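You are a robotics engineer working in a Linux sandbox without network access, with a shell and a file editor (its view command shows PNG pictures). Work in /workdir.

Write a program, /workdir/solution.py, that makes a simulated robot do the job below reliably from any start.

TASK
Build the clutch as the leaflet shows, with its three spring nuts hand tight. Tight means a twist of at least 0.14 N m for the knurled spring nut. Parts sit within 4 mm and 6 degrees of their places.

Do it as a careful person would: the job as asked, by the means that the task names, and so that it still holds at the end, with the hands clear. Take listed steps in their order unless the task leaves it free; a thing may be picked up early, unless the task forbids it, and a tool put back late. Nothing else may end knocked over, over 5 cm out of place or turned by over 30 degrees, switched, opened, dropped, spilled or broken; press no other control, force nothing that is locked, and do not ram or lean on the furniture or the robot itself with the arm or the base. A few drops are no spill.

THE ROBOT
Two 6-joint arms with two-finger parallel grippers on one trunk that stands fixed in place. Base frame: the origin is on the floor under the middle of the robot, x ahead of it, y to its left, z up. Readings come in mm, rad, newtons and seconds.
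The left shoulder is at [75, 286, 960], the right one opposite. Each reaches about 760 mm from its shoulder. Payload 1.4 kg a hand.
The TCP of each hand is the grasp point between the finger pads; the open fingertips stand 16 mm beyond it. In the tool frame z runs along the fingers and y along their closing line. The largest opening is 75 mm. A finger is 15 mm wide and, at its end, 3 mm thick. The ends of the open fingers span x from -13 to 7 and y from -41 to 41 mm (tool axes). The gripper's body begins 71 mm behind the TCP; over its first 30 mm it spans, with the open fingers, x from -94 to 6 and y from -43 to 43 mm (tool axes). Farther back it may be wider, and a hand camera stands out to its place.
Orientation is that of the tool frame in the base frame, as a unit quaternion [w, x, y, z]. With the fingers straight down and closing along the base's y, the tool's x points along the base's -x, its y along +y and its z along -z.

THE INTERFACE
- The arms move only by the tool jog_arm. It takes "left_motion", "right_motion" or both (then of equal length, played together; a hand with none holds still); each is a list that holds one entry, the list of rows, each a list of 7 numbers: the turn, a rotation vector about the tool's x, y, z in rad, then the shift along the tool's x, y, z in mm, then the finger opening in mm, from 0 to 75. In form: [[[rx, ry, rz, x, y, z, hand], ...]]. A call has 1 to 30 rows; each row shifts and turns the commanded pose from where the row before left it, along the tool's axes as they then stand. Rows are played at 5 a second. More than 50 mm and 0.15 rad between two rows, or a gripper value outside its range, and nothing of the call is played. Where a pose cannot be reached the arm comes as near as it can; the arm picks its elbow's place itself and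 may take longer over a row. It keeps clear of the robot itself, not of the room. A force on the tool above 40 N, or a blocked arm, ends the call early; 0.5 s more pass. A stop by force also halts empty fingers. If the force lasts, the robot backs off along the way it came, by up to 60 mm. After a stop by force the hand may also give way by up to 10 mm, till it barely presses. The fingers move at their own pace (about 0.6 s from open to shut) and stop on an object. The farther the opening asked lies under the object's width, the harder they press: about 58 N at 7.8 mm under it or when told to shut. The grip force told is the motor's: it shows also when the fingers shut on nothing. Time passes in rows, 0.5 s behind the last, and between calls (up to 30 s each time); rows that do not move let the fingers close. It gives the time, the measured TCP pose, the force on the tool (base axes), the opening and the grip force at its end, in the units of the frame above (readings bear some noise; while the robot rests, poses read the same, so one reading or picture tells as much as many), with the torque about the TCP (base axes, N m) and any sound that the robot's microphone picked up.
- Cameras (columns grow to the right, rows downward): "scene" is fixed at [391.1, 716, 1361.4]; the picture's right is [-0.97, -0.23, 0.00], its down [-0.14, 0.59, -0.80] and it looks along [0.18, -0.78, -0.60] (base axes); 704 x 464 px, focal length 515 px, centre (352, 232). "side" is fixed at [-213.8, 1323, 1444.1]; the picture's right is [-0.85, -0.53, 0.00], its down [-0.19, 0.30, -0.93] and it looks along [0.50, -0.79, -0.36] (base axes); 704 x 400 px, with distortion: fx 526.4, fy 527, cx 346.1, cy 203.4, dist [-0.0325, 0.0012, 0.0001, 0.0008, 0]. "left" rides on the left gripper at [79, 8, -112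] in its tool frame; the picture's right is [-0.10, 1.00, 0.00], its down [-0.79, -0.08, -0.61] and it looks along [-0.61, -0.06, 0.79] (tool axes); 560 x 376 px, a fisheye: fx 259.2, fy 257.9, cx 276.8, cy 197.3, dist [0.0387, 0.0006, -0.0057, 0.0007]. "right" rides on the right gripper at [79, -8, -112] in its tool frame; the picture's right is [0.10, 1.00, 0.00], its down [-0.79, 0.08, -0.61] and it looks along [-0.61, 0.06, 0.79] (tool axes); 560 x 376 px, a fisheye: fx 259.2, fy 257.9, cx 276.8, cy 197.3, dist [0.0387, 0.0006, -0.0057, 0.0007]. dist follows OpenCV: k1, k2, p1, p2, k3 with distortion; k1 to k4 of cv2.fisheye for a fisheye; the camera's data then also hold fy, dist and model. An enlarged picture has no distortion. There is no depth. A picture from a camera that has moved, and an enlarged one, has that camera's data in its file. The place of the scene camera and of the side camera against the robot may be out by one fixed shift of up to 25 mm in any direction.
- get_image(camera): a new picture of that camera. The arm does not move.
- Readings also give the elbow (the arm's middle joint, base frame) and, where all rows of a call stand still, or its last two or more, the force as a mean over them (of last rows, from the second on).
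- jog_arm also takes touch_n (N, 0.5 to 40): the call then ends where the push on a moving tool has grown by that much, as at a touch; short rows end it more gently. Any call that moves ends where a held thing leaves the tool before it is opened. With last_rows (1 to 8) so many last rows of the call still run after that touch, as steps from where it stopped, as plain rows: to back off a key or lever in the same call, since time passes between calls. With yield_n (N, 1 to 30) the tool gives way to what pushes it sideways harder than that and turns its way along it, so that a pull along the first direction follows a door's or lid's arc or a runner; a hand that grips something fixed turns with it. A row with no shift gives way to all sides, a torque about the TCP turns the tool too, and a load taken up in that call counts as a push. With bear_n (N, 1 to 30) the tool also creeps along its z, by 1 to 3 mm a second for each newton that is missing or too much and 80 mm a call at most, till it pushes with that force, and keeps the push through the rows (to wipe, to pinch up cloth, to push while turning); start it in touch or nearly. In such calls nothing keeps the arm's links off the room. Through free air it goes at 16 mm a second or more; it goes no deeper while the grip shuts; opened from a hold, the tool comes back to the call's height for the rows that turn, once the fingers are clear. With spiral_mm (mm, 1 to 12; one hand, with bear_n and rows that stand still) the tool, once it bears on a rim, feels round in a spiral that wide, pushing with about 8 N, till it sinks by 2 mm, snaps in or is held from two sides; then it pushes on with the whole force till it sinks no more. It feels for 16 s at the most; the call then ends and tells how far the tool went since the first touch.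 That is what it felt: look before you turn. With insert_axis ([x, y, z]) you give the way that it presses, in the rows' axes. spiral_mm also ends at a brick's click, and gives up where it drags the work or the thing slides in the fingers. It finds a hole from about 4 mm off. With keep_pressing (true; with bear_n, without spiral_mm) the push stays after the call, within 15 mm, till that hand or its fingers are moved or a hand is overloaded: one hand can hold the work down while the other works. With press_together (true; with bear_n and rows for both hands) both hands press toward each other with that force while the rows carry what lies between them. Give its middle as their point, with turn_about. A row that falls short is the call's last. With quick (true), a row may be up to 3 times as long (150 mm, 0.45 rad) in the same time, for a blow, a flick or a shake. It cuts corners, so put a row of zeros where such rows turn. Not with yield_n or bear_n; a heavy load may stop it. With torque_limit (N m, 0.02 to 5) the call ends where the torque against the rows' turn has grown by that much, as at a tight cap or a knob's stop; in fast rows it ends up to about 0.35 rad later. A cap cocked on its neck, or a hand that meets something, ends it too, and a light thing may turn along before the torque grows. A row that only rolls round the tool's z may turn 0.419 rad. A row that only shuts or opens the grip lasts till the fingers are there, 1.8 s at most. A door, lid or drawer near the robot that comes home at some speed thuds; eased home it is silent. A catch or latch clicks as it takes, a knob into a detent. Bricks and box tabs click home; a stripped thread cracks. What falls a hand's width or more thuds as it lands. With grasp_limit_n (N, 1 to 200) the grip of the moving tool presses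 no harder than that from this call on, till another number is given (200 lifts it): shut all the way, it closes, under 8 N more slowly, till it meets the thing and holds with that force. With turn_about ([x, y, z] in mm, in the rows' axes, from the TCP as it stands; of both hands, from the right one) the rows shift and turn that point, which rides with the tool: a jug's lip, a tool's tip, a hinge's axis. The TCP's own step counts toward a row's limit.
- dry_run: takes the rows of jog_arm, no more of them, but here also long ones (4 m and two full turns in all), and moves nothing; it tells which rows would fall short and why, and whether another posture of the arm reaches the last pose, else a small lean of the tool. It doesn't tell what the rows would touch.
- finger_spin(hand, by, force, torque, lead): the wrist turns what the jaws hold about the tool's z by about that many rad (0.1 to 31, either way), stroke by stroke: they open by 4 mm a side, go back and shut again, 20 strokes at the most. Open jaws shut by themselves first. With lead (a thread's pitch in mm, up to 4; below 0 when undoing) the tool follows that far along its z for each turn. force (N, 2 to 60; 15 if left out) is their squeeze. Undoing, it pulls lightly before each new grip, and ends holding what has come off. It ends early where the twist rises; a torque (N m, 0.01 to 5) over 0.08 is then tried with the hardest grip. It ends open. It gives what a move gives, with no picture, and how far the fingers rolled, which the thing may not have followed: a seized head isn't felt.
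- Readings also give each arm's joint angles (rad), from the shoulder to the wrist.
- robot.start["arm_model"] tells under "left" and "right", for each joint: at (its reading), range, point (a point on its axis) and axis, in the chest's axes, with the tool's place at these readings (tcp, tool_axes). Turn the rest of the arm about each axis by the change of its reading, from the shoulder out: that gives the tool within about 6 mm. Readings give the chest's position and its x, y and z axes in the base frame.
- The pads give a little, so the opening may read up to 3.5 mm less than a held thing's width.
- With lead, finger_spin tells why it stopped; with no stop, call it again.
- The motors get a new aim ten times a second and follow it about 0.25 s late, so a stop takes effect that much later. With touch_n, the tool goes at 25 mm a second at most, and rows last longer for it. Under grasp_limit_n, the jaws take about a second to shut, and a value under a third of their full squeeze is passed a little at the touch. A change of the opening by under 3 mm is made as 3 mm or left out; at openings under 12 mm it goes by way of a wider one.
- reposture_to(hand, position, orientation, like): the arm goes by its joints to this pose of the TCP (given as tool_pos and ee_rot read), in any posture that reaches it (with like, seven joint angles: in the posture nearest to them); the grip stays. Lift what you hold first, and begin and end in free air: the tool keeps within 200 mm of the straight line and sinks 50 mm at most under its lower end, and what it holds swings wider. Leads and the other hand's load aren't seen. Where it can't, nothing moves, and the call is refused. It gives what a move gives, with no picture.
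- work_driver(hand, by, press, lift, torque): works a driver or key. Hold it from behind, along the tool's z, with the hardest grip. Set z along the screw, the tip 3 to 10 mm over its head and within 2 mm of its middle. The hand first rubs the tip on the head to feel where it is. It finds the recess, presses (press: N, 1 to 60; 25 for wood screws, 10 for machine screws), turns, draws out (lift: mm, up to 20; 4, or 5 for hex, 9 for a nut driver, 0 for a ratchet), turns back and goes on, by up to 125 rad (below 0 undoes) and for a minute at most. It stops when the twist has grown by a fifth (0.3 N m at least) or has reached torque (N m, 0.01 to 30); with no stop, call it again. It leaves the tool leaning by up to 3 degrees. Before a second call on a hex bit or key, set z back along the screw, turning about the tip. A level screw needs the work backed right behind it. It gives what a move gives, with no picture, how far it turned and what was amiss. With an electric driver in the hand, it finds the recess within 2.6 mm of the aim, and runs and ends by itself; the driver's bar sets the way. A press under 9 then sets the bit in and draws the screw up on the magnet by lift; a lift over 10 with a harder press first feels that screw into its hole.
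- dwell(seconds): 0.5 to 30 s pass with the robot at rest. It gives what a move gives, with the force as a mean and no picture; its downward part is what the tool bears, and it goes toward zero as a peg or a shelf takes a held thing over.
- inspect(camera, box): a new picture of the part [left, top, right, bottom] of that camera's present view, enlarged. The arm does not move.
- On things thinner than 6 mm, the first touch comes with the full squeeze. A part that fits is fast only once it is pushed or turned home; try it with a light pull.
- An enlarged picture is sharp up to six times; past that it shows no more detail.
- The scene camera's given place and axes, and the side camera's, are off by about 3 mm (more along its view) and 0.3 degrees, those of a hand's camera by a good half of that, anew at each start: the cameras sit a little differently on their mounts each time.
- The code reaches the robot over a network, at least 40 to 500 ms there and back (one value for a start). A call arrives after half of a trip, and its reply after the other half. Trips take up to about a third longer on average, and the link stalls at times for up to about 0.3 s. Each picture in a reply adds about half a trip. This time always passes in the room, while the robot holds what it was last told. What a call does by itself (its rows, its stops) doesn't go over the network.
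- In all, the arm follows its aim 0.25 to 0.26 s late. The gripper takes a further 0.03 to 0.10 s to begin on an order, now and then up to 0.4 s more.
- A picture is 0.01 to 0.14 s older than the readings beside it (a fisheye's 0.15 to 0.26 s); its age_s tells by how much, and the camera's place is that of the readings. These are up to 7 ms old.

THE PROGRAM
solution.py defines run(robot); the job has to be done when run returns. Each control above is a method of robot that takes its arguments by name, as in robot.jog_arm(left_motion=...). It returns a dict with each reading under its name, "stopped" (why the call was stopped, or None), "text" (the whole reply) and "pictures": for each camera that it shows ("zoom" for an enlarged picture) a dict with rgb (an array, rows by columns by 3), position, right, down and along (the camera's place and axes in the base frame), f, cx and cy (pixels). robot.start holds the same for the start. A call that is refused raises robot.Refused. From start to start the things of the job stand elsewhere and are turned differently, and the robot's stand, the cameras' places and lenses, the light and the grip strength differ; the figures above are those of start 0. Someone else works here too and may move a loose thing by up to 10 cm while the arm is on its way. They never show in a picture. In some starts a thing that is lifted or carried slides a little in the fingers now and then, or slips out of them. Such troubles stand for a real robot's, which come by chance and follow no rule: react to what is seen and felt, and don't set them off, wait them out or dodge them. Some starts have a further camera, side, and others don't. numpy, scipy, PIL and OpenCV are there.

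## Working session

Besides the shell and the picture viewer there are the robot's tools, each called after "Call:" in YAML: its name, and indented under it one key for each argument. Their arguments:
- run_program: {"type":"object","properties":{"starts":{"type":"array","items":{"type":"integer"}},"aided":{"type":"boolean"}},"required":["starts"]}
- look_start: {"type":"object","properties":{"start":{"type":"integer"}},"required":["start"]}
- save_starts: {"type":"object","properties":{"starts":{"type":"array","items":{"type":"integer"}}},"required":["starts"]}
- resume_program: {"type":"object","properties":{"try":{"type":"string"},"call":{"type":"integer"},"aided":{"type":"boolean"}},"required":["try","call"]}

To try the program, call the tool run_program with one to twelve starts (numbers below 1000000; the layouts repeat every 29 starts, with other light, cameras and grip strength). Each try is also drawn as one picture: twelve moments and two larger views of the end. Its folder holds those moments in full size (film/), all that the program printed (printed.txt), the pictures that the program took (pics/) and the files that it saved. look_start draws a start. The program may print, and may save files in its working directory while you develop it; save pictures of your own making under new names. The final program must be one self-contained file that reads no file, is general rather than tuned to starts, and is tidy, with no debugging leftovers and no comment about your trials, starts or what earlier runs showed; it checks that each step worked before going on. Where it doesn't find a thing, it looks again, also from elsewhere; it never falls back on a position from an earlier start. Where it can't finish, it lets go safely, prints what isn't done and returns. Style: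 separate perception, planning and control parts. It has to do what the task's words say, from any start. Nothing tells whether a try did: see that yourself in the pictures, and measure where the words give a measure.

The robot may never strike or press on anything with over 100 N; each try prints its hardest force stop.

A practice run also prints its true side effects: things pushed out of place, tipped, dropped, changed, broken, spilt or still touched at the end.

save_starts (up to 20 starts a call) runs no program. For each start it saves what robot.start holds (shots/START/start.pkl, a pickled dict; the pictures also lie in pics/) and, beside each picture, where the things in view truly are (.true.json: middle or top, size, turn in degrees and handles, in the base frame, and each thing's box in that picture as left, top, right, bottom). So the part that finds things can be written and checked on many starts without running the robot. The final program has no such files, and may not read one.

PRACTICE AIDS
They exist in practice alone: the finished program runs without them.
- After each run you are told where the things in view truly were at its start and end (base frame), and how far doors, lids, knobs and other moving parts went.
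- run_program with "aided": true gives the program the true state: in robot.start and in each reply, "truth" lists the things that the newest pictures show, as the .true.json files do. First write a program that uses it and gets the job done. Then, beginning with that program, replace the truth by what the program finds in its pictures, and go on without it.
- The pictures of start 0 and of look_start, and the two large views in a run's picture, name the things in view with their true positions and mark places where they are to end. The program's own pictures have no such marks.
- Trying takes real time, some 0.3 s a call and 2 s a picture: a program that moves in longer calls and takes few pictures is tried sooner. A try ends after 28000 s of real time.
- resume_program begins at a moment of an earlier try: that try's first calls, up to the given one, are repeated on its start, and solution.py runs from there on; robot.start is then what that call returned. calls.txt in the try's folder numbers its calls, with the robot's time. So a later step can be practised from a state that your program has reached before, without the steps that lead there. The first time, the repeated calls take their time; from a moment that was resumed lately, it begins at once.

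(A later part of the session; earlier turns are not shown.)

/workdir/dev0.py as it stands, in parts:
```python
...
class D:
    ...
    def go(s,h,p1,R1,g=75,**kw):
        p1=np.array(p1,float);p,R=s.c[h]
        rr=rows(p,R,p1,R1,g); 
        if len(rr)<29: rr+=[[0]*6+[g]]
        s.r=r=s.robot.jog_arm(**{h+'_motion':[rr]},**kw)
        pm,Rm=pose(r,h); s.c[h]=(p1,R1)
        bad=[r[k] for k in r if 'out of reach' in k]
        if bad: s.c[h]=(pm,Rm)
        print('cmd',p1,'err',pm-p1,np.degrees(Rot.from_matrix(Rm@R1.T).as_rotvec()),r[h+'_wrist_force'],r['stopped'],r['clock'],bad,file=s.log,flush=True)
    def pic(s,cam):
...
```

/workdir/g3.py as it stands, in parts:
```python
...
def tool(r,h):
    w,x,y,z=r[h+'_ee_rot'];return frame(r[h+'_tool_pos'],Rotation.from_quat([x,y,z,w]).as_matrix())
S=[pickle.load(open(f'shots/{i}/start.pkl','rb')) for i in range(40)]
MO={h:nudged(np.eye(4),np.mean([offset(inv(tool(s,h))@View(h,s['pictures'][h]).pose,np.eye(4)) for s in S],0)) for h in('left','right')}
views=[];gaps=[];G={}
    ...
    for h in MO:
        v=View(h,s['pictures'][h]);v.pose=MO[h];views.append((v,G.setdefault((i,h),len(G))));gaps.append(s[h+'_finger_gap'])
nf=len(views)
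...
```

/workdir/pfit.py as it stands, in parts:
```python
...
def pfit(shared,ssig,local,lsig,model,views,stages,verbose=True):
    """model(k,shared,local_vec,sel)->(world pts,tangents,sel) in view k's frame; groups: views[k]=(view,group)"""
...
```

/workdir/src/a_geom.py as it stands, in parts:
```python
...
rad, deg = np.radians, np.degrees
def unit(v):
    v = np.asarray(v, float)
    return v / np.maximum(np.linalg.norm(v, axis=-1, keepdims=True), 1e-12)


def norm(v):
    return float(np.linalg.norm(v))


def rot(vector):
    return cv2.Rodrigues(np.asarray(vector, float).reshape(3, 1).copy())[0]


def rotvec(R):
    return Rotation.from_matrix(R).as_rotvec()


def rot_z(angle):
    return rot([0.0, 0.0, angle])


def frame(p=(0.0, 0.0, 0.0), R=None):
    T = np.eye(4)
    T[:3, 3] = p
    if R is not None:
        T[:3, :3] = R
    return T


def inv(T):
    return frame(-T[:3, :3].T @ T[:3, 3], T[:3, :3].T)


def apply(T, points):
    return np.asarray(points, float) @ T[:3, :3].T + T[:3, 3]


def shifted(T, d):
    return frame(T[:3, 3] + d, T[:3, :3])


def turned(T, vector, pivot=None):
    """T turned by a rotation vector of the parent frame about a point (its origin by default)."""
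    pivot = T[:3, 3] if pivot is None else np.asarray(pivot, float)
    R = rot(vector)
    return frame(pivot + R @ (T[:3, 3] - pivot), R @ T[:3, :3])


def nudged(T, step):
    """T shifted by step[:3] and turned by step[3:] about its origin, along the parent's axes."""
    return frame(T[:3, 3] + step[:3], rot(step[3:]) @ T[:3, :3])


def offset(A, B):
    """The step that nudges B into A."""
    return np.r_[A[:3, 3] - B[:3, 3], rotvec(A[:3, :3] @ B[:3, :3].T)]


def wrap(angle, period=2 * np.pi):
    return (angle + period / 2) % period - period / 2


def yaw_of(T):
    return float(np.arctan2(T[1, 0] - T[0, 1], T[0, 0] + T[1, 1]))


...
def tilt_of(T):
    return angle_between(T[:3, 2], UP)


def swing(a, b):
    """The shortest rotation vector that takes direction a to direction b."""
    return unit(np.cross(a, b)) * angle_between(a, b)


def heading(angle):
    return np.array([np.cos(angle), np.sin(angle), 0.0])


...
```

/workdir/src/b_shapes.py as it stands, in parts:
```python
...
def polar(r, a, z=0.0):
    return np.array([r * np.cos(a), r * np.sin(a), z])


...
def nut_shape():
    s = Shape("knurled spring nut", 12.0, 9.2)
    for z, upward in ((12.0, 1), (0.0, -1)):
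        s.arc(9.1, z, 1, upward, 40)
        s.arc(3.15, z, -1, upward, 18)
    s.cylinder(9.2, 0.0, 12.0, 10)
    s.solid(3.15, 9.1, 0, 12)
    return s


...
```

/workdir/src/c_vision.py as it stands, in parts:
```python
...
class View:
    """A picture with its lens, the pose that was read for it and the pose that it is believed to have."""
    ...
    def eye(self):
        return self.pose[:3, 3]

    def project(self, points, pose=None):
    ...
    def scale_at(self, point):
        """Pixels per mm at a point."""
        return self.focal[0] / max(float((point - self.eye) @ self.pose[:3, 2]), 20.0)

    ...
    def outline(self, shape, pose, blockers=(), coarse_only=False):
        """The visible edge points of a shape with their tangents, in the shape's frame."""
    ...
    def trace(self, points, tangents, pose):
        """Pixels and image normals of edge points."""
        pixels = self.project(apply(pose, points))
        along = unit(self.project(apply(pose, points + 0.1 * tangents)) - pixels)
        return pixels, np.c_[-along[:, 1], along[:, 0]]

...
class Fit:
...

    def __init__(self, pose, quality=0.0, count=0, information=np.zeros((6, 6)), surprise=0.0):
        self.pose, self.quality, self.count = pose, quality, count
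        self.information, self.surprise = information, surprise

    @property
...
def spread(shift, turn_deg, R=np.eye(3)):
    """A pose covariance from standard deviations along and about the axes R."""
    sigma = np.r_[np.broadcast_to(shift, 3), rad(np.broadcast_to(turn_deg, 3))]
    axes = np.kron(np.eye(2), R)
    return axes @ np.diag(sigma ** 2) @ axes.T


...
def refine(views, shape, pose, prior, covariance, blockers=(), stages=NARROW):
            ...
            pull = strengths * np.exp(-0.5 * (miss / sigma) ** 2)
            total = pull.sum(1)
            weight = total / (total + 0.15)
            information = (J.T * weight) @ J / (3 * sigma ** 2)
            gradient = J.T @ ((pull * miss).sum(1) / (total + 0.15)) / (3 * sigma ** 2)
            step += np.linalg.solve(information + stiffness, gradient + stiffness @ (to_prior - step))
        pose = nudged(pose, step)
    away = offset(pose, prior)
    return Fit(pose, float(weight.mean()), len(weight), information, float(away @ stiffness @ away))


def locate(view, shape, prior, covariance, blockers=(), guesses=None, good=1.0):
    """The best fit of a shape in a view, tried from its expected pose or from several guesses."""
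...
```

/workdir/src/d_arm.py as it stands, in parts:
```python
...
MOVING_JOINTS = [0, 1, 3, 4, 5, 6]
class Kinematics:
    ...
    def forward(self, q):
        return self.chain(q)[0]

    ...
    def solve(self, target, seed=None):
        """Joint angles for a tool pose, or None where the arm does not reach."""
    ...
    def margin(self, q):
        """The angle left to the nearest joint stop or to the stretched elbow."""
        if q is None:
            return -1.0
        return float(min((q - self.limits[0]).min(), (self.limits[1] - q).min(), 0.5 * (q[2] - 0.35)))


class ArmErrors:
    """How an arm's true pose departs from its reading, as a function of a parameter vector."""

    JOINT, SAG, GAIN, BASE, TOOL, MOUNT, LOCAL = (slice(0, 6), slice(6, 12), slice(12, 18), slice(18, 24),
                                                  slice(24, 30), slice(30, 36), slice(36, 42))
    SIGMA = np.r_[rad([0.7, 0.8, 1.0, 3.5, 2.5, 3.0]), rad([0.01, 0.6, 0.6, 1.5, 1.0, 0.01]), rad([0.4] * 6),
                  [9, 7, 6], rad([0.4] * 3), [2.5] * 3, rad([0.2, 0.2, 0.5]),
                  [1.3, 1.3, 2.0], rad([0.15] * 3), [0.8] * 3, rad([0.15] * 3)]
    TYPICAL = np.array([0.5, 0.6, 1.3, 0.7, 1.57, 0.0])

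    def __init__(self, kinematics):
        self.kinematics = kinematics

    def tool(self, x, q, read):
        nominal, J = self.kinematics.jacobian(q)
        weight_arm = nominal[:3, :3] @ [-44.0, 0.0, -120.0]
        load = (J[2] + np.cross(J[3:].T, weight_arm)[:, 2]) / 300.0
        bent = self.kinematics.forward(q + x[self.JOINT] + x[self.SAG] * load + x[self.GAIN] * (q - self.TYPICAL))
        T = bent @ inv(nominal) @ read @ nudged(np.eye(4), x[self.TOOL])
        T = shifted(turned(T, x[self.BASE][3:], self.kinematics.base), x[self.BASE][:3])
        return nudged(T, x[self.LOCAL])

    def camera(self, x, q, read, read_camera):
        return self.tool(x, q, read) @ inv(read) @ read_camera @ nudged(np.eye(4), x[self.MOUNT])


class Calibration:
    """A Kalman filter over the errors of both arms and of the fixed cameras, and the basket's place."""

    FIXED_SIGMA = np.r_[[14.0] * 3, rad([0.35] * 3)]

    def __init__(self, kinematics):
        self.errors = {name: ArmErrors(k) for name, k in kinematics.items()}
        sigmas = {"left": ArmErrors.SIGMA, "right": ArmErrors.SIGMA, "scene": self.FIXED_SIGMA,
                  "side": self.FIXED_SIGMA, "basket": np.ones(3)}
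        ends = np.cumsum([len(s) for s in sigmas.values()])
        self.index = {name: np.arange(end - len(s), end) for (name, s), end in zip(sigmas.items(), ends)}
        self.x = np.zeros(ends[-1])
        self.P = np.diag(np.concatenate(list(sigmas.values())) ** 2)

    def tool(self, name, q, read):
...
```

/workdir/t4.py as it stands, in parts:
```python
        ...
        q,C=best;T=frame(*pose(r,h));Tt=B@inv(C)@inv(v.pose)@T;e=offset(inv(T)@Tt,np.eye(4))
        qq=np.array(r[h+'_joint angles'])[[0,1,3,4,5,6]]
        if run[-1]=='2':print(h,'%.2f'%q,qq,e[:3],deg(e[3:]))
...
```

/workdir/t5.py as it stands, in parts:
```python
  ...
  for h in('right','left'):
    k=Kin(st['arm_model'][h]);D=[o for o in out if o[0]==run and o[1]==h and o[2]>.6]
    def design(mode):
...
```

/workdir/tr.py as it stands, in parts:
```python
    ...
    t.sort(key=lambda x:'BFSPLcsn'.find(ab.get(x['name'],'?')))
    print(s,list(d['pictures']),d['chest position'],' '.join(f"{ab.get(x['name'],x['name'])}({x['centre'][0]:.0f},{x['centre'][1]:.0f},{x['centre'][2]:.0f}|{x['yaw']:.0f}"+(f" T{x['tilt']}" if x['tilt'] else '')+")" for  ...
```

View /workdir/tmp/a.png

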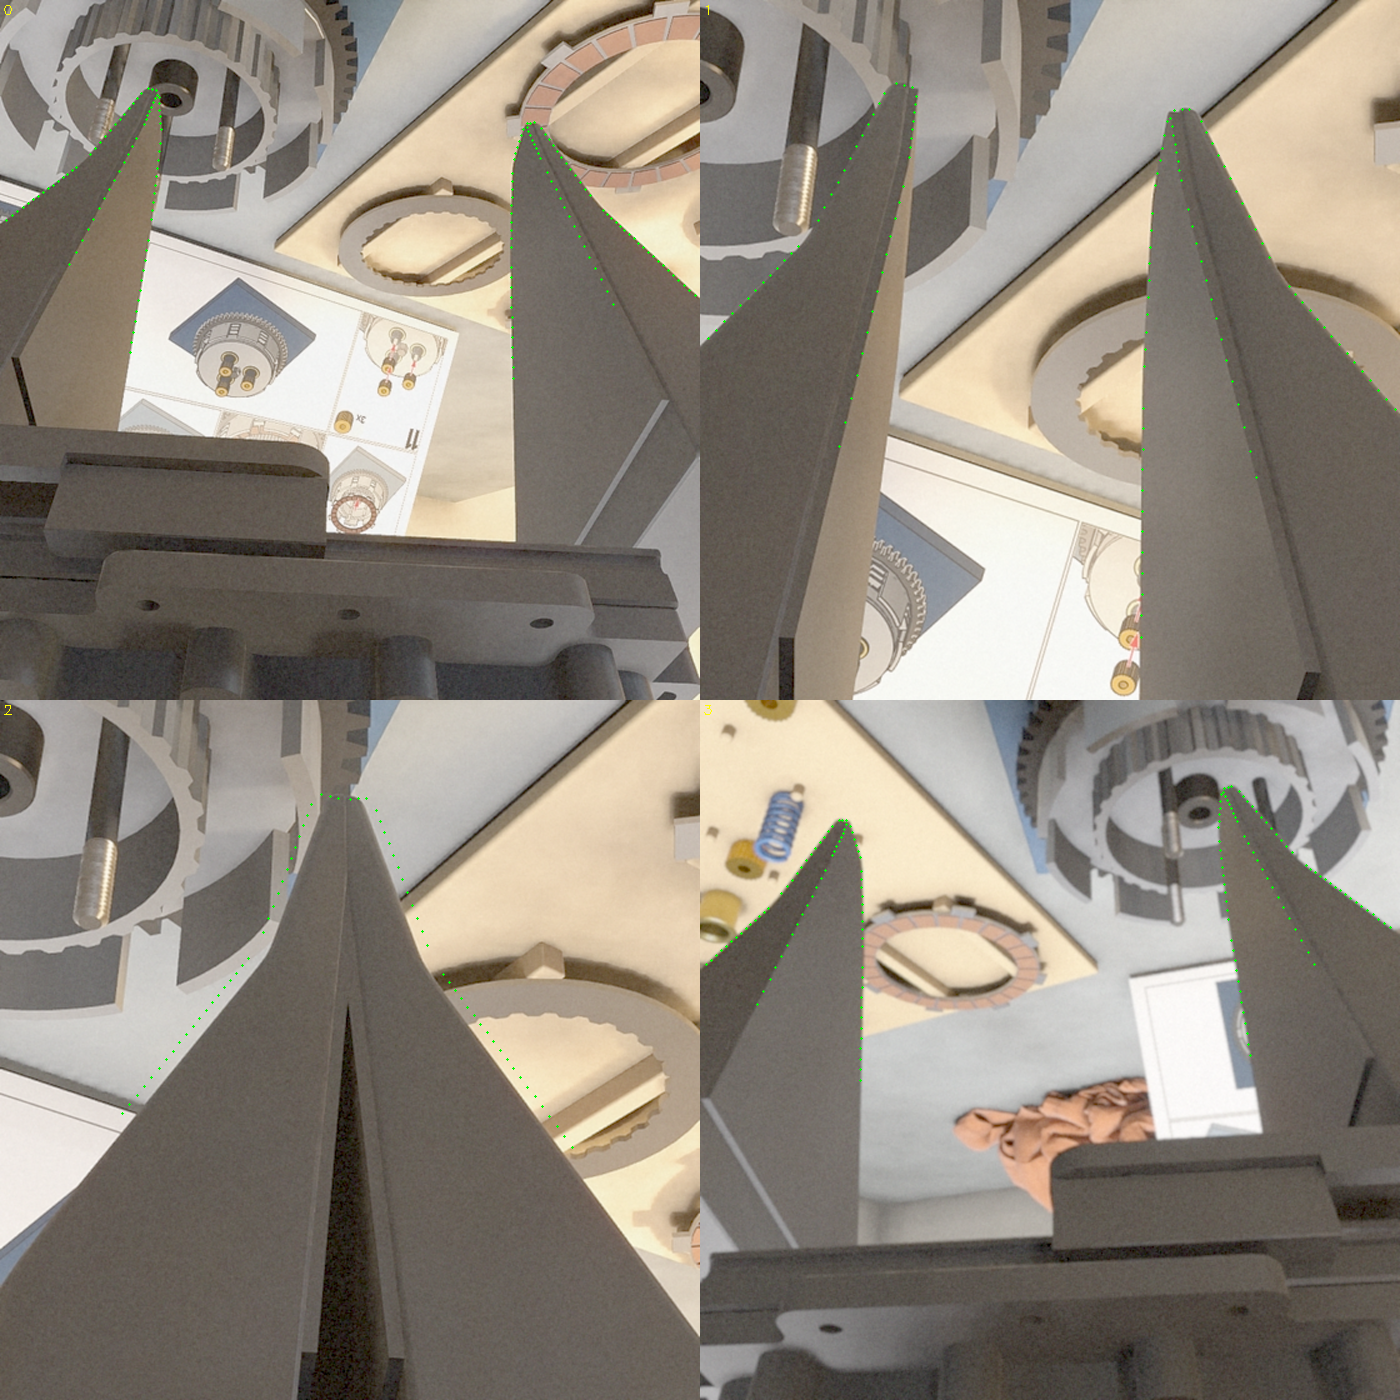

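```bash
cd /workdir
cat >> src/b_shapes.py <<'E'


FINGER_END, FINGER_BACK, FINGER_FRONT = 15.5, 7.3, -3.2


class Hand(Shape):
    """The gripper at one opening, in the tool's frame: convex pieces, and the fingers' edges."""

    # Cross sections of the pieces: z, then x from and to, then y from and to (for a finger: beyond its inner face).
    TIP = ((FINGER_END, FINGER_FRONT, FINGER_BACK, 0.0, 2.9), (-10.8, -26.0, 7.5, 0.0, 7.6))
    ROOT = ((-10.8, -26.0, 7.5, 0.3, 7.6), (-62.0, -85.0, 8.0, 2.5, 28.0))
    BODY = (((-60.0, -95.0, 10.0, -44.0, 44.0), (-95.0, -95.0, 10.0, -44.0, 44.0)),
            ((-95.0, -76.0, -12.0, -32.0, 32.0), (-215.0, -76.0, -12.0, -32.0, 32.0)))
    CAMERA = (((-99.0, 66.0, 99.0, -20.0, 20.0), (-132.0, 66.0, 99.0, -20.0, 20.0)),
              ((-112.0, -12.0, 70.0, -12.0, 12.0), (-124.0, -12.0, 70.0, -12.0, 12.0)))
    CORNERS = np.array([(6.94, 2.78, 16.51), (7.04, 7.6, -10.79), (7.49, 17.3, -35.0), (7.25, 0.04, 15.15),
                        (-3.18, 0.03, 15.36), (-15.99, -0.05, 0.0), (-34.67, 1.31, -20.0)])

    def __init__(self, gap):
        super().__init__("hand", 0.0, 0.0)
        self.gap = gap
        self.pieces = [self.piece(sections, side, gap / 2) for sections in (self.TIP, self.ROOT) for side in (-1, 1)]
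        self.pieces += [self.piece(sections) for sections in self.BODY]

    @staticmethod
    def piece(sections, side=1, aside=0.0):
        return np.array([[z, x0, x1, *sorted(side * (np.array([y0, y1]) + aside))] for z, x0, x1, y0, y1 in sections])

    def edges(self, eye):
        points, tangents = [], []
        for side, (a, b, n) in itertools.product((-1, 1), ((0, 1, 14), (1, 2, 20), (3, 0, 3), (3, 4, 6), (4, 5, 10),
                                                           (5, 6, 12))):
            if b < 4 or self.gap / 2 - side * eye[1] > 10:
                first, last = (self.CORNERS[[a, b]] + [0, self.gap / 2, 0]) * [1, side, 1]
                points.append(first + (last - first) * np.linspace(0.1, 0.9, n)[:, None])
                tangents.append(np.tile(unit(last - first), (n, 1)))
        return np.vstack(points), np.vstack(tangents), np.ones(sum(map(len, points)), bool)

    def hides(self, points, eye, margin=1.0):
        hidden = np.zeros(len(points), bool)
        for low, high in self.pieces:
            slope = (high[1:] - low[1:]) / (high[0] - low[0])
            normals = np.array([[0, 0, 1], [0, 0, -1], [-1, 0, slope[0]], [1, 0, -slope[1]], [0, -1, slope[2]],
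                                [0, 1, -slope[3]]])
            limits = np.r_[low[0], -high[0], (low[1:] - slope * low[0]) * [-1, 1, -1, 1]] + margin
            outside, rate = points @ normals.T - limits, (eye - points) @ normals.T
            crossing = -outside / np.where(np.abs(rate) < 1e-9, 1e-9, rate)
            hidden |= np.where(rate < 0, crossing, 0).max(1) < np.where(rate >= 0, crossing, 1).min(1)
        return hidden

    def skin(self):
        """Points on the surface, closest together at the fingertips."""
        points = []
        for i, (low, high) in enumerate(self.pieces + [self.piece(sections) for sections in self.CAMERA]):
            levels, along, across = (11, 7, 2) if i < 2 else (9, 9, 3) if i < 4 else (3, 5, 5)
            for t in np.linspace(0, 1, levels) ** 1.3:
                z, x0, x1, y0, y1 = low + (high - low) * t
                points += itertools.product(np.linspace(x0, x1, along), np.linspace(y0, y1, across), [z])
        return np.array(points)


class Fingers(Hand):
    """The fingers as a thing to be fitted."""

    def hides(self, points, eye, margin=0.0):
        return np.zeros(len(points), bool)
E
python3 - <<'E'
import re
s=open('/workdir/src/c_vision.py').read()
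s=s.replace('''    def __init__(self, pose, quality=0.0, count=0, information=np.zeros((6, 6)), surprise=0.0):
        self.pose, self.quality, self.count = pose, quality, count
        self.information, self.surprise = information, surprise
''','''    def __init__(self, pose, quality=0.0, count=0, information=np.zeros((6, 6)), surprise=0.0, pull=np.zeros(6)):
        self.pose, self.quality, self.count = pose, quality, count
        self.information, self.surprise, self.pull = information, surprise, pull
''')
s=s.replace("information, float(away @ stiffness @ away))","information, float(away @ stiffness @ away), stiffness @ away)")
open('/workdir/src/c_vision.py','w').write(s)
s=open('/workdir/src/d_arm.py').read()
s=s[:s.index('class ArmErrors')]+'''class ArmErrors:
    """How an arm's true pose departs from its reading, as a function of a parameter vector."""

    JOINT, SAG, GAIN, PLAY, BASE, TOOL, MOUNT, LOCAL = (slice(6 * i, 6 * i + 6) for i in range(8))
    SIGMA = np.r_[rad([0.7, 0.8, 1.0, 3.5, 2.5, 3.0]), rad([0.01, 0.6, 0.6, 1.5, 1.0, 0.01]), rad([0.4] * 6),
                  rad([0.1, 0.01, 0.01, 0.02, 0.08, 0.1]), [9, 7, 6], rad([0.4] * 3), [2.5] * 3, rad([0.2, 0.2, 0.5]),
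                  [2.2] * 3, rad([0.15] * 3), [0.6] * 3, rad([0.12] * 3)]
    TYPICAL = np.array([0.5, 0.6, 1.3, 0.7, 1.57, 0.0])

    def __init__(self, kinematics):
        self.kinematics = kinematics
        self.posture = None

    def tool(self, x, q, read):
        if self.posture is None or (self.posture[0] != q).any():
            nominal, J = self.kinematics.jacobian(q)
            weight_arm = nominal[:3, :3] @ [-44.0, 0.0, -120.0]
            self.posture = q.copy(), inv(nominal), (J[2] + weight_arm[1] * J[3] - weight_arm[0] * J[4]) / 300.0
        _, back, load = self.posture
        bent = q + x[self.JOINT] + x[self.PLAY] + x[self.SAG] * load + x[self.GAIN] * (q - self.TYPICAL)
        T = self.kinematics.forward(bent) @ back @ read @ nudged(np.eye(4), x[self.TOOL])
        T = shifted(turned(T, x[self.BASE][3:], self.kinematics.base), x[self.BASE][:3])
        return nudged(T, x[self.LOCAL])


class Estimator:
    """A Kalman filter over the errors of the arms and cameras, and the poses of the basket and of one part."""

    FIXED_SIGMA = np.r_[[14.0] * 3, rad([0.35] * 3)]

    def __init__(self, kinematics):
        self.errors = {name: ArmErrors(k) for name, k in kinematics.items()}
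        sigmas = {"left": ArmErrors.SIGMA, "right": ArmErrors.SIGMA, "scene": self.FIXED_SIGMA,
                  "side": self.FIXED_SIGMA, "basket": np.ones(6), "part": np.ones(6)}
        ends = np.cumsum([len(s) for s in sigmas.values()])
        self.index = {name: np.arange(end - len(s), end) for (name, s), end in zip(sigmas.items(), ends)}
        self.x = np.zeros(ends[-1])
        self.P = np.diag(np.concatenate(list(sigmas.values())) ** 2)
        self.reference = {"basket": np.eye(4), "part": np.eye(4)}
        self.holder = None

    def state(self, name, x=None):
        return (self.x if x is None else x)[self.index[name]]

    def tool(self, name, q, read, x=None):
        return self.errors[name].tool(self.state(name, x), q, read)

    def mount(self, name, nominal, x=None):
        return nudged(nominal, self.state(name, x)[ArmErrors.MOUNT])

    def camera(self, view, x=None):
        if view.camera in self.errors:
            return self.tool(view.camera, view.q, view.read_tool, x) @ self.mount(view.camera, view.mount, x)
        return nudged(view.read_pose, self.state(view.camera, x))

    def local(self, thing, x=None):
        """A thing's pose in the room or, for a held part, in the tool's frame."""
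        return nudged(self.reference[thing], self.state(thing, x))

    def pose(self, thing, x=None):
        if thing == "part" and self.holder:
            return self.tool(self.holder.name, self.holder.q, self.holder.read, x) @ self.local(thing, x)
        return self.local(thing, x)

    def sources(self, thing):
        return {thing, self.holder.name} if thing == "part" and self.holder else {thing}

    def jacobian(self, function, names):
        """How a pose that depends on the named groups of states moves and turns with them."""
        H, here = np.zeros((6, len(self.x))), function(self.x)
        for i in np.concatenate([self.index[name] for name in names]):
            x = self.x.copy()
            x[i] += 1e-5
            H[:, i] = small_offset(function(x), here) * 1e5
        return H

    def sighting(self, view, expected, names):
        """How the pose at which a thing shows in a view changes with the states."""
        held_still = self.camera(view)
        return self.jacobian(lambda x: held_still @ inv(self.camera(view, x)) @ expected(x), {view.camera, *names})

    def doubt(self, view, thing):
        """The covariance of the pose at which a tracked thing, or a thing at a given pose, will show in a view."""
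        if isinstance(thing, str):
            H = self.sighting(view, lambda x: self.pose(thing, x), self.sources(thing))
        else:
            H = self.sighting(view, lambda x: thing, ())
        return H @ self.P @ H.T

    def track(self, thing, pose, covariance):
        index = self.index[thing]
        self.reference[thing], self.x[index] = pose, 0.0
        self.P[index] = self.P[:, index] = 0.0
        self.loosen(thing, covariance)
        if thing == "part":
            self.holder = None

    def loosen(self, thing, covariance):
        self.P[np.ix_(self.index[thing], self.index[thing])] += covariance

    def hand_over(self, arm):
        """From now on the part rides with an arm, or (None) stays where it is."""
        index, names = self.index["part"], self.sources("part") | ({arm.name} if arm else set())

        def anew(x):
            pose = self.pose("part", x)
            return inv(self.tool(arm.name, arm.q, arm.read, x)) @ pose if arm else pose
        F = np.eye(len(self.x))
        F[index] = self.jacobian(anew, names)
        self.reference["part"], self.holder = anew(self.x), arm
        self.x[index] = 0.0
        self.P = F @ self.P @ F.T

    def travelled(self, name, distance, joint_travel):
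        """An arm's local error fades as it moves, and the play in a joint shifts as that joint turns."""
        for group, kept in ((ArmErrors.LOCAL, np.full(6, np.exp(-distance / 150.0))),
                            (ArmErrors.PLAY, np.exp(-np.abs(joint_travel) / rad(0.25)))):
            index = self.index[name][group]
            self.x[index] *= kept
            self.P[index] *= kept[:, None]
            self.P[:, index] *= kept
            self.P[index, index] += (1 - kept ** 2) * ArmErrors.SIGMA[group] ** 2

    def absorb(self, view, fit, expected, names, slack):
        """Learn from a fit that should have had the expected pose; the view's pose and the fit follow."""
        spread_of_fit = np.linalg.inv(fit.information + np.diag([1e-3] * 3 + [3.0] * 3))
        relative = inv(view.pose) @ fit.pose
        pull = np.clip(spread_of_fit @ fit.pull, *np.outer([-1, 1], [5, 5, 5, 0.1, 0.1, 0.1]))
        start = self.x.copy()
        for _ in range(2):
            H = self.sighting(view, expected, names)
            innovation = offset(self.camera(view) @ relative, expected(self.x)) + pull + H @ (self.x - start)
            gain = self.P @ H.T @ np.linalg.inv(H @ self.P @ H.T + spread_of_fit + slack)
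            self.x = start + gain @ innovation
            if np.abs(innovation[:3]).max() < 3 and np.abs(innovation[3:]).max() < 0.015:
                break
        self.P = self.P - gain @ H @ self.P
        self.P = (self.P + self.P.T) / 2
        view.pose = self.camera(view)
        fit.pose = view.pose @ relative

    def see(self, view, thing, shape, fit):
        """Learn from a fit of a tracked thing. A small thing tells little about its distance and its lean."""
        sight = fit.pose[:3, 3] - view.eye
        blur = max(0.08, 0.35 / view.scale_at(fit.pose[:3, 3])) / min(shape.radius, 70.0)
        slack = spread(0.1, deg(blur))
        slack[:3, :3] += blur ** 2 * np.outer(sight, sight)
        self.absorb(view, fit, lambda x: self.pose(thing, x), self.sources(thing), slack)

    def see_level(self, view, fit, height):
        """Learn from a thing that lies flat at a known height."""
        level = frame([*fit.pose[:2, 3], height], rot_z(yaw_of(fit.pose)))
        self.absorb(view, fit, lambda x: level, (), spread([300, 300, 0.5], [0.15, 0.15, 300]))

    def see_fingers(self, view, fit):
        self.absorb(view, fit, lambda x: self.tool(view.camera, view.q, view.read_tool, x), (), spread(0.1, 0.1))
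'''
open('/workdir/src/d_arm.py','w').write(s)
s=open('/workdir/src/a_geom.py').read()
s=s.replace('''def wrap(''','''def small_offset(A, B):
    R = A[:3, :3] @ B[:3, :3].T
    return np.r_[A[:3, 3] - B[:3, 3], (R[2, 1] - R[1, 2]) / 2, (R[0, 2] - R[2, 0]) / 2, (R[1, 0] - R[0, 1]) / 2]


def wrap(''')
open('/workdir/src/a_geom.py','w').write(s)
E
cat > src/e_control.py <<'E'
from d_arm import *


# ======================================================================================
# CONTROL 1: moving one arm by true poses and taking pictures
# ======================================================================================
def tool_axes(azimuth, pitch, roll=0.0):
    """Fingers that lean from straight down by pitch toward the azimuth; with no roll they close level."""
    return rot_z(azimuth) @ rot([0, -pitch, 0]) @ rot_z(roll) @ np.diag([-1.0, 1.0, -1.0])


class Arm:
    def __init__(self, rig, name, kinematics):
        self.rig, self.name, self.kinematics = rig, name, kinematics
        self.read = None
        self.note(rig.robot.start)
        self.command, self.opening = self.read, min(self.gap, 75.0)
        self.lens = View(name, rig.robot.start["pictures"][name])
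        self.mount = inv(self.read) @ self.lens.read_pose

    def note(self, reply):
        name, before = self.name, self.read
        q = np.array(reply[name + "_joint angles"])[MOVING_JOINTS]
        position = np.array(reply[name + "_tool_pos"])
        stated = Rotation.from_quat(np.roll(reply[name + "_ee_rot"], -1)).as_matrix()
        T, J = self.kinematics.jacobian(q)
        weight = np.r_[[1 / 0.1] * 3, [1 / 0.0007] * 3]
        A = np.vstack([J * weight[:, None], np.eye(6) / 0.0007])
        q = q + np.linalg.lstsq(A, np.r_[weight * offset(frame(position, stated), T), np.zeros(6)], rcond=None)[0]
        read = frame(position, self.kinematics.forward(q)[:3, :3])
        if before is not None and not np.array_equal(q, self.q):
            moved = offset(read, before)
            self.rig.estimator.travelled(name, norm(moved[:3]) + 200 * norm(moved[3:]), q - self.q)
        self.q, self.read = q, read
        self.gap, self.grip = reply[name + "_finger_gap"], reply[name + "_grasp_force"]
        self.force, self.torque = np.array(reply[name + "_wrist_force"]), np.array(reply[name + "_wrist_torque"])

    @property
    def pose(self):
        return self.rig.estimator.tool(self.name, self.q, self.read)

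    @property
    def camera(self):
        return self.pose @ self.rig.estimator.mount(self.name, self.mount)

    def azimuth_of(self, point):
        away = np.asarray(point) - self.kinematics.base
        return float(np.arctan2(away[1], away[0]))

    def reading_for(self, pose, seed=None):
        """The joint angles and the reading at which the tool truly has a pose, or None."""
        q = self.q if seed is None else seed
        read = self.kinematics.forward(q)
        for _ in range(4):
            read = read @ inv(self.rig.estimator.tool(self.name, q, read)) @ pose
            q = self.kinematics.solve(read, q)
            if q is None:
                return None, None
        return q, read

    def play(self, commands, openings=None, **options):
        """Send commanded poses (in the frame of the readings) as rows; True if none was cut short."""
        openings = [self.opening] * len(commands) if openings is None else openings
        for first in range(0, len(commands), 30):
            rows, last = [], self.command
            for pose, opening in zip(commands[first:first + 30], openings[first:first + 30]):
                step = inv(last) @ pose
                rows.append([*map(float, rotvec(step[:3, :3])), *map(float, step[:3, 3]), float(opening)])
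                last = pose
            reply = self.rig.call("jog_arm", **{self.name + "_motion": [rows]}, **options)
            self.command, self.opening = last, rows[-1][6]
            if reply["stopped"] or any("out of reach" in key for key in reply):
                self.command = self.read
                return False
        return True

    def straight(self, goal, step=25.0, turn=0.1, start=None):
        """Commands on a straight line from the present command to a goal."""
        start = self.command if start is None else start
        way = offset(goal, start)
        count = int(max(1, np.ceil(norm(way[:3]) / step), np.ceil(norm(way[3:]) / turn)))
        return [nudged(start, way * (i + 1) / count) for i in range(count)]

    def swept(self, goal_q, start_q=None, step=35.0):
        """Commands along a straight line in joint space, eased at both ends."""
        if start_q is None:
            start_q = self.kinematics.solve(self.command, self.q)
            start_q = self.q if start_q is None else start_q
        fine = [self.kinematics.forward(start_q + (goal_q - start_q) * t) for t in np.linspace(0, 1, 9)]
        hops = np.array([offset(b, a) for a, b in zip(fine, fine[1:])])
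        longest = max(np.linalg.norm(hops[:, :3], axis=1).max() / step, np.linalg.norm(hops[:, 3:], axis=1).max() / 0.11)
        t = np.linspace(0, 1, int(np.ceil(8 * 1.25 * longest)) + 2)[1:]
        return [self.kinematics.forward(start_q + (goal_q - start_q) * s) for s in t - np.sin(2 * np.pi * t) / (8 * np.pi)]

    def set_opening(self, opening, **options):
        return self.play([self.command], [opening], **options)


class Rig:
    """The robot with its two arms, its cameras and what has been learnt about them."""

    def __init__(self, robot):
        self.robot = robot
        start = robot.start
        chest = frame(start["chest position"], Rotation.from_matrix(np.array(start["chest axes"]).T).as_matrix())
        kinematics = {name: Kinematics(start["arm_model"][name], chest) for name in ("left", "right")}
        self.estimator = Estimator(kinematics)
        self.arms = {name: Arm(self, name, k) for name, k in kinematics.items()}
        self.fixed = {name: View(name, picture) for name, picture in start["pictures"].items()
                      if name in ("scene", "side")}
        self.reply = start

    def call(self, tool, **arguments):
        self.reply = getattr(self.robot, tool)(**arguments)
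        for arm in self.arms.values():
            arm.note(self.reply)
        return self.reply

    def register(self, view):
        if view.camera in self.arms:
            arm = self.arms[view.camera]
            view.q, view.mount, view.read_tool = arm.q, arm.mount, arm.read
        view.pose = self.estimator.camera(view)
        view.blockers = [(Hand(arm.gap), arm.pose) for arm in self.arms.values()]
        return view

    def picture(self, camera):
        return self.register(View(camera, self.robot.get_image(camera=camera)["pictures"][camera]))

    def zoom(self, camera, points, padding=8.0):
        """An enlarged picture that holds the points with some padding (mm), or None if they are out of view."""
        if camera in self.arms:
            lens, pose = self.arms[camera].lens, self.arms[camera].camera
        else:
            lens = self.fixed[camera]
            pose = self.estimator.camera(lens)
        points = np.atleast_2d(points)
        pixels = lens.project(points, pose)
        pad = padding * lens.focal[0] / np.linalg.norm(points - pose[:3, 3], axis=1).min()
        low, high = np.maximum(pixels.min(0) - pad, 0), np.minimum(pixels.max(0) + pad, lens.size)
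        if (high - low).min() < 8:
            return None
        box = [int(low[0]), int(low[1]), int(np.ceil(high[0])), int(np.ceil(high[1]))]
        return self.register(View(camera, self.robot.inspect(camera=camera, box=box)["pictures"]["zoom"]))

    def calibrate_mount(self, arm):
        """Learn how a hand's camera sits from where its own fingers show."""
        fingers = Fingers(arm.gap)
        view = self.register(arm.lens)
        for _ in range(2):
            view.blockers = []
            H = self.estimator.sighting(view, lambda x: self.estimator.tool(arm.name, arm.q, arm.read, x), ())
            fit = locate(view, fingers, arm.pose, H @ self.estimator.P @ H.T + spread(0.3, 0.05))
            if fit.quality > 0.55:
                self.estimator.see_fingers(view, fit)
            view = view is arm.lens and self.zoom(arm.name, apply(arm.pose, fingers.edges(arm.mount[:3, 3])[0]), 3.0)
        return fit
E
python3 - <<'E'
import pickle,numpy as np,json
s=pickle.load(open('/workdir/shots/9/start.pkl','rb'))
p=s['pictures']['right'];print(p['position'],p['right'],p['along'],s['right_ee_rot'])
print(open('/workdir/shots/9/pics/000_scene.true.json').read()[:900])
E
```

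```text
[ 220.6 -151.9 1084.6] [-9.940e-02  9.951e-01  4.000e-04] [ 0.6038  0.0607 -0.7949] [-0.004, -0.001, 1.0, 0.001]
{"time_s": 0.0, "things": [{"name": "clutch basket", "centre": [488.0, 106.0, 786.0], "size": [160.0, 160.0, 92.0], "yaw": 19.0, "tilt": 0, "foot_top_z": [740.0, 831.0], "box": [344, 201, 426, 277]}, {"name": "friction plate", "centre": [365.0, 295.0, 760.0], "size": [125.0, 125.0, 3.0], "yaw": -89.0, "tilt": 0, "foot_top_z": [758.0, 761.0], "box": [358, 144, 407, 181]}, {"name": "steel plate", "centre": [362.0, 445.0, 759.0], "size": [112.0, 112.0, 2.0], "yaw": -89.0, "tilt": 0, "foot_top_z": [758.0, 760.0], "box": [389, 113, 430, 143]}, {"name": "friction plate", "centre": [512.0, 448.0, 760.0], "size": [125.0, 125.0, 3.0], "yaw": -89.0, "tilt": 0, "foot_top_z": [758.0, 761.0], "box": [437, 132, 484, 166]}, {"name": "steel plate", "centre": [515.0, 298.0, 759.0], "size": [112.0, 112.0, 2.0], "yaw": -89.0, "tilt": 0, "foot_top_z": [758.0, 760.0], "box": [413, 169, 459, 204]}, {"name": "
```

```bash
cd /workdir && cat > dev.py <<'E'
"""development helpers (not part of the solution)"""
import sys,pickle,json,time,os
sys.path.insert(0,'/workdir/src')
from e_control import *
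cv2.setNumThreads(1)
np.set_printoptions(precision=2,suppress=True,linewidth=200)
_log=None
def log(*a):
    global _log
    if _log is None: _log=open('log.txt','w')
    print(*[('%.2f'%x if isinstance(x,float) else x) for x in a],file=_log,flush=True)
def fmt(e): return '%s %s'%(np.round(e[:3],2),np.round(deg(e[3:]),2))
def fpose(T): return '%s tilt %.1f yaw %.1f'%(np.round(T[:3,3],1),deg(tilt_of(T)),deg(yaw_of(T)))
def draw(v,items,scale=1,blockers=(),gamma=.7):
    im=cv2.resize((255*(v.rgb[...,::-1]/255)**gamma).astype(np.uint8),None,fx=scale,fy=scale,interpolation=cv2.INTER_CUBIC)
    for k,(S,T) in enumerate(items):
        P,Tn=v.outline(S,T,list(blockers)+[x for j,x in enumerate(items) if j!=k])
        if not len(P):continue
        u,n=v.trace(P,Tn,T)
        for a,m in zip(u*scale-.5,n):
            t=np.array([m[1],-m[0]])*1.5;cv2.line(im,tuple(((a-t)*16).astype(int)),tuple(((a+t)*16).astype(int)),[(0,255,0),(255,0,255),(0,255,255),(255,255,0)][k%4],1,cv2.LINE_AA,4)
    return im
_n=[0]
def snap(name,v,items=(),**k):
    _n[0]+=1;os.makedirs('dbg',exist_ok=True);cv2.imwrite(f'dbg/{_n[0]:03d}_{name}.jpg',draw(v,items,**k));return _n[0]
def keep(name,v,**extra):
    os.makedirs('views',exist_ok=True);c=v.cache;v.cache={};b=v.blockers;v.blockers=[(s.gap,T) for s,T in b if isinstance(s,Hand)];pickle.dump((v,extra),open(f'views/{name}.pkl','wb'));v.cache=c;v.blockers=b
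def load(path):
    v,e=pickle.load(open(path,'rb'));v.blockers=[(Hand(g),T) for g,T in v.blockers];return v,e
def ring_points(T,r,zs): return apply(T,[polar(r,a,z) for a in np.arange(12)*np.pi/6 for z in zs])
def truth_pose(t): return frame([*t['centre'][:2],t['foot_top_z'][0]],rot_z(rad(t['yaw'])))
SH={s.name:s for s in(BASKET,FRICTION,STEEL,PRESSURE,LIFTER,CUP,SPRING,NUT)}
class X:
    """experiment helper"""
    def __init__(s,robot):
        s.robot=robot;s.rig=Rig(robot);s.E=s.rig.estimator;s.R=s.rig.arms['right'];s.L=s.rig.arms['left'];s.truth=robot.start['truth'];s.built=[];s.shape=None
        for a in(s.R,s.L):
            f=s.rig.calibrate_mount(a);log('mount',a.name,f.quality,fmt(s.E.state(a.name)[ArmErrors.MOUNT]))
        s.E.track('basket',truth_pose(s.find('clutch basket')[0]),spread([1,1,.01],[.001,.001,1]));s.look('scene')
    def find(s,name,truth=None): return [t for t in truth or s.truth if t['name']==name]
    @property
    def B(s): return s.E.pose('basket')
    @property
    def part(s): return s.E.pose('part')
    def go(s,arm,T,opening=None,**kw):
        q,read=arm.reading_for(T,ArmErrors.TYPICAL); assert q is not None and arm.kinematics.margin(q)>-.1,(q,T)
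        c=arm.swept(q);c+=[c[-1]]*2
        return arm.play(c,None if opening is None else [opening]*len(c),**kw)
    def line(s,arm,T,step=10,rest=1,**kw):
        q,read=arm.reading_for(T); assert q is not None
        c=arm.straight(read,step);return arm.play(c+[c[-1]]*rest,**kw)
    def by(s,arm,d,step=10,rest=1,**kw):
        c=arm.straight(shifted(arm.command,d),step);return arm.play(c+[c[-1]]*rest,**kw)
    def settle(s,arm,T,tol=.5,tolz=1.,n=8,gain=.8,toldeg=.6):
        h=[]
        for i in range(n+1):
            e=offset(T,arm.pose);h.append(np.round(e[:3],1))
            if i==n or norm(e[:2])<tol and abs(e[2])<tolz and norm(e[3:])<rad(toldeg):break
            c=arm.straight(nudged(arm.command,gain*e),5);arm.play(c+[c[-1]])
        log('  settle',len(h)-1,h[0],h[-1],np.round(deg(e[3:]),1));return e
    def others(s,but=None):
        out=[(S,s.B@T) for S,T in s.built]
        if but!='basket':out.append((BASKET,s.B))
        if but!='part' and s.shape:out.append((s.shape,s.part))
        return out
    def fit(s,v,thing,name=None,minq=.45):
        S=BASKET if thing=='basket' else s.shape;prior=s.E.pose(thing);bl=s.others(thing)
        fit=locate(v,S,prior,s.E.doubt(v,thing)+spread(.3,.1 if S.radius>30 else .5),bl,good=.62);e=offset(fit.pose,prior)
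        n=snap(f'{v.camera}_{thing}',v,[(S,fit.pose)],blockers=bl)
        if thing=='part':keep(f'{n:03d}',v,shape=S.name,pose=fit.pose,q=fit.quality,held=bool(s.E.holder),others=[(a.name,b) for a,b in bl])
        if fit.quality>minq:
            s.E.see(v,thing,S,fit);v.blockers=[(Hand(a.gap),a.pose) for a in(s.R,s.L)]
        log(n,v.camera,S.name,'q',fit.quality,fit.count,'innov',fmt(e),'now',fpose(s.E.pose(thing)));return fit
    def look(s,cam,part=False):
        v=s.rig.zoom(cam,ring_points(s.B,68,(35,85)),6);s.fit(v,'basket')
        if part:s.fit(v,'part')
        return v
    def lookp(s,cam):
        v=s.rig.zoom(cam,ring_points(s.part,s.shape.radius,(0,s.shape.height)),12);s.fit(v,'part');return v
    def shot(s,cam,p,pad=25,name='shot',items=()):
        v=s.rig.zoom(cam,p,pad);n=snap(name,v,items);return v
    def tell(s,name,near=None):
        r=s.robot.get_image(camera='scene');ts=s.find(name,r['truth'])
        if near is not None:ts=sorted(ts,key=lambda t:norm(np.array(t['centre'])-near))[:1]
        for t in ts:log('TRUTH',name,t['centre'],'yaw',t['yaw'],'tilt',t['tilt'],t['foot_top_z'],{k:v for k,v in t.items() if k not in('name','centre','size','yaw','tilt','foot_top_z','box')})
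        return ts
    def warm(s,arm):
        b=s.B[:3,3];az=arm.azimuth_of(b)
        for d,z,da,p in((-110,170,0,15),(-60,135,30,30),(-50,130,-30,35)):
            s.go(arm,frame(b+d*heading(az)+z*UP,tool_axes(az+rad(da),rad(p))));s.look(arm.name)
    def tip(s,p,az,pitch,at=(2,0,10)):
        """tool pose with the tool point `at` on p"""
        R=tool_axes(az,rad(pitch));return frame(p-R@np.array(at,float),R)
    def pick(s,arm,t,point,az,pitch,opening,limit,at=(2,0,10),up=50):
        s.shape=SH[t['name']];s.E.track('part',truth_pose(t),spread([1.5,1.5,.3],[.2,.2,1.5 if s.shape.radius>30 else .1]))
        G=lambda:s.tip(apply(s.part,point(s.part) if callable(point) else point),az,pitch,at)
        s.go(arm,shifted(G(),70*UP-40*heading(az)),opening);s.lookp(arm.name)
        s.line(arm,shifted(G(),22*UP));s.lookp(arm.name);s.settle(arm,shifted(G(),22*UP),1,3)
        s.line(arm,shifted(G(),4*UP),5);s.lookp(arm.name);s.settle(arm,G(),.7,.8);s.lookp(arm.name)
        before=s.part
        arm.set_opening(0,grasp_limit_n=limit);arm.play([arm.command]*2);log('grip',arm.gap,arm.grip,'tool err',fmt(offset(G(),arm.pose)))
        s.E.hand_over(arm);s.E.loosen('part',spread([.5,1.5,.5],[2,1,1]));log('in hand',fmt(offset(s.E.local('part'),np.eye(4))))
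        s.by(arm,up*UP,8,2);log('lifted',arm.gap,arm.grip,arm.force);s.lookp(arm.name);log('in hand',fmt(offset(s.E.local('part'),np.eye(4))))
    def tool_for(s,P): return P@inv(s.E.local('part'))
    def upright(s,p,arm,az):
        """the held part's pose at p, upright, with the tool heading az"""
        T=turned(arm.pose,swing(s.part[:3,2],UP));y=T[:3,1];T=turned(T,UP*wrap(az-(np.arctan2(y[1],y[0])-np.pi/2)))
        P=T@s.E.local('part');P[:3,3]=p;return P
E
cat > solution.py <<'E'
import sys; sys.path.insert(0,'/workdir')
from dev import *
def run(robot):
    x=X(robot);R=x.R;x.warm(R)
    r=robot.inspect(camera='right',box=[200,100,360,260]);log(list(r))
    t=x.find('knurled spring nut')[0];p=np.array(t['centre'])
    x.pick(R,t,(0,0,7),R.azimuth_of(p),25,32,15)
    studs=apply(x.B,STUDS);k=np.argmin([norm(s-R.kinematics.base) for s in studs]);az=R.azimuth_of(studs[k])
    goal=lambda h:x.tool_for(x.upright(apply(x.B,STUDS[k]+UP*(STUD_TOP+h)),R,az))
    x.by(R,70*UP);x.go(R,goal(25));x.look('right',True);x.look('scene',True)
    x.line(R,goal(5),5);x.look('right',True);x.look('scene',True);x.settle(R,goal(4),.4,1.5);x.look('right',True);x.lookp('right');x.settle(R,goal(3),.4,1.5)
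    log('CALL',x.rig.reply['clock'])
    for i in range(7):
        x.by(R,-2*UP,1);log('down',apply(inv(x.B),x.part[:3,3])-STUDS[k],'cmd-read',offset(R.command,R.read)[:3],R.force,R.gap)
    x.look('right',True);x.look('scene',True);x.tell('knurled spring nut',studs[k])
    for i in range(3):
        c=R.command;piv=apply(R.read@x.E.local('part'),[0,0,6])
        R.play([turned(c,-UP*rad(5*j),piv) for j in range(1,5)]);log('turn',apply(inv(x.B),x.part[:3,3])-STUDS[k],R.force,R.torque,[k for k in x.rig.reply if 'sound' in k])
    x.look('right',True);x.tell('knurled spring nut',studs[k])
    R.set_opening(30);x.shot('right',studs[k]+95*UP);x.shot('scene',studs[k]+95*UP);x.tell('knurled spring nut',studs[k]);x.tell('clutch basket')
E
```

```text
(no output)
```

Call:
run_program:
  starts: [23]
  aided: true

```text
start 23: the program ran to its end; ended at 78 s after 67 calls; force stops 0; side effects: none; picture: runs/010_start23/film.png
truly, at the start (base frame, mm): clutch basket middle [502.0, -14.0, 786.0], turned -84.0 degrees; friction plate middle [456.0, 166.0, 760.0], turned -87.0 degrees; steel plate middle [449.0, 316.0, 759.0], turned -87.0 degrees; friction plate middle [599.0, 323.0, 760.0], turned -87.0 degrees; steel plate middle [606.0, 173.0, 759.0], turned -87.0 degrees; friction plate middle [620.0, -190.0, 760.0], turned -90.0 degrees; clutch lifter middle [489.0, -395.0, 759.0], turned 152.0 degrees; pressure plate middle [620.0, -340.0, 770.0], turned -90.0 degrees; spring cup middle [525.0, -176.0, 760.0], turned -94.0 degrees; clutch spring middle [483.0, -130.0, 765.0], turned -177.0 degrees; spring cup middle [417.0, -282.0, 760.0], turned -156.0 degrees; clutch spring middle [469.0, -334.0, 765.0], turned 91.0 degrees; spring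 cup middle [471.0, -286.0, 760.0], turned 108.0 degrees; clutch spring middle [520.0, -344.0, 765.0], turned -110.0 degrees; knurled spring nut middle [430.0, -165.0, 755.0], turned -90.0 degrees; knurled spring nut middle [471.0, -240.0, 755.0], turned 131.0 degrees
truly, at the end (base frame, mm):
```

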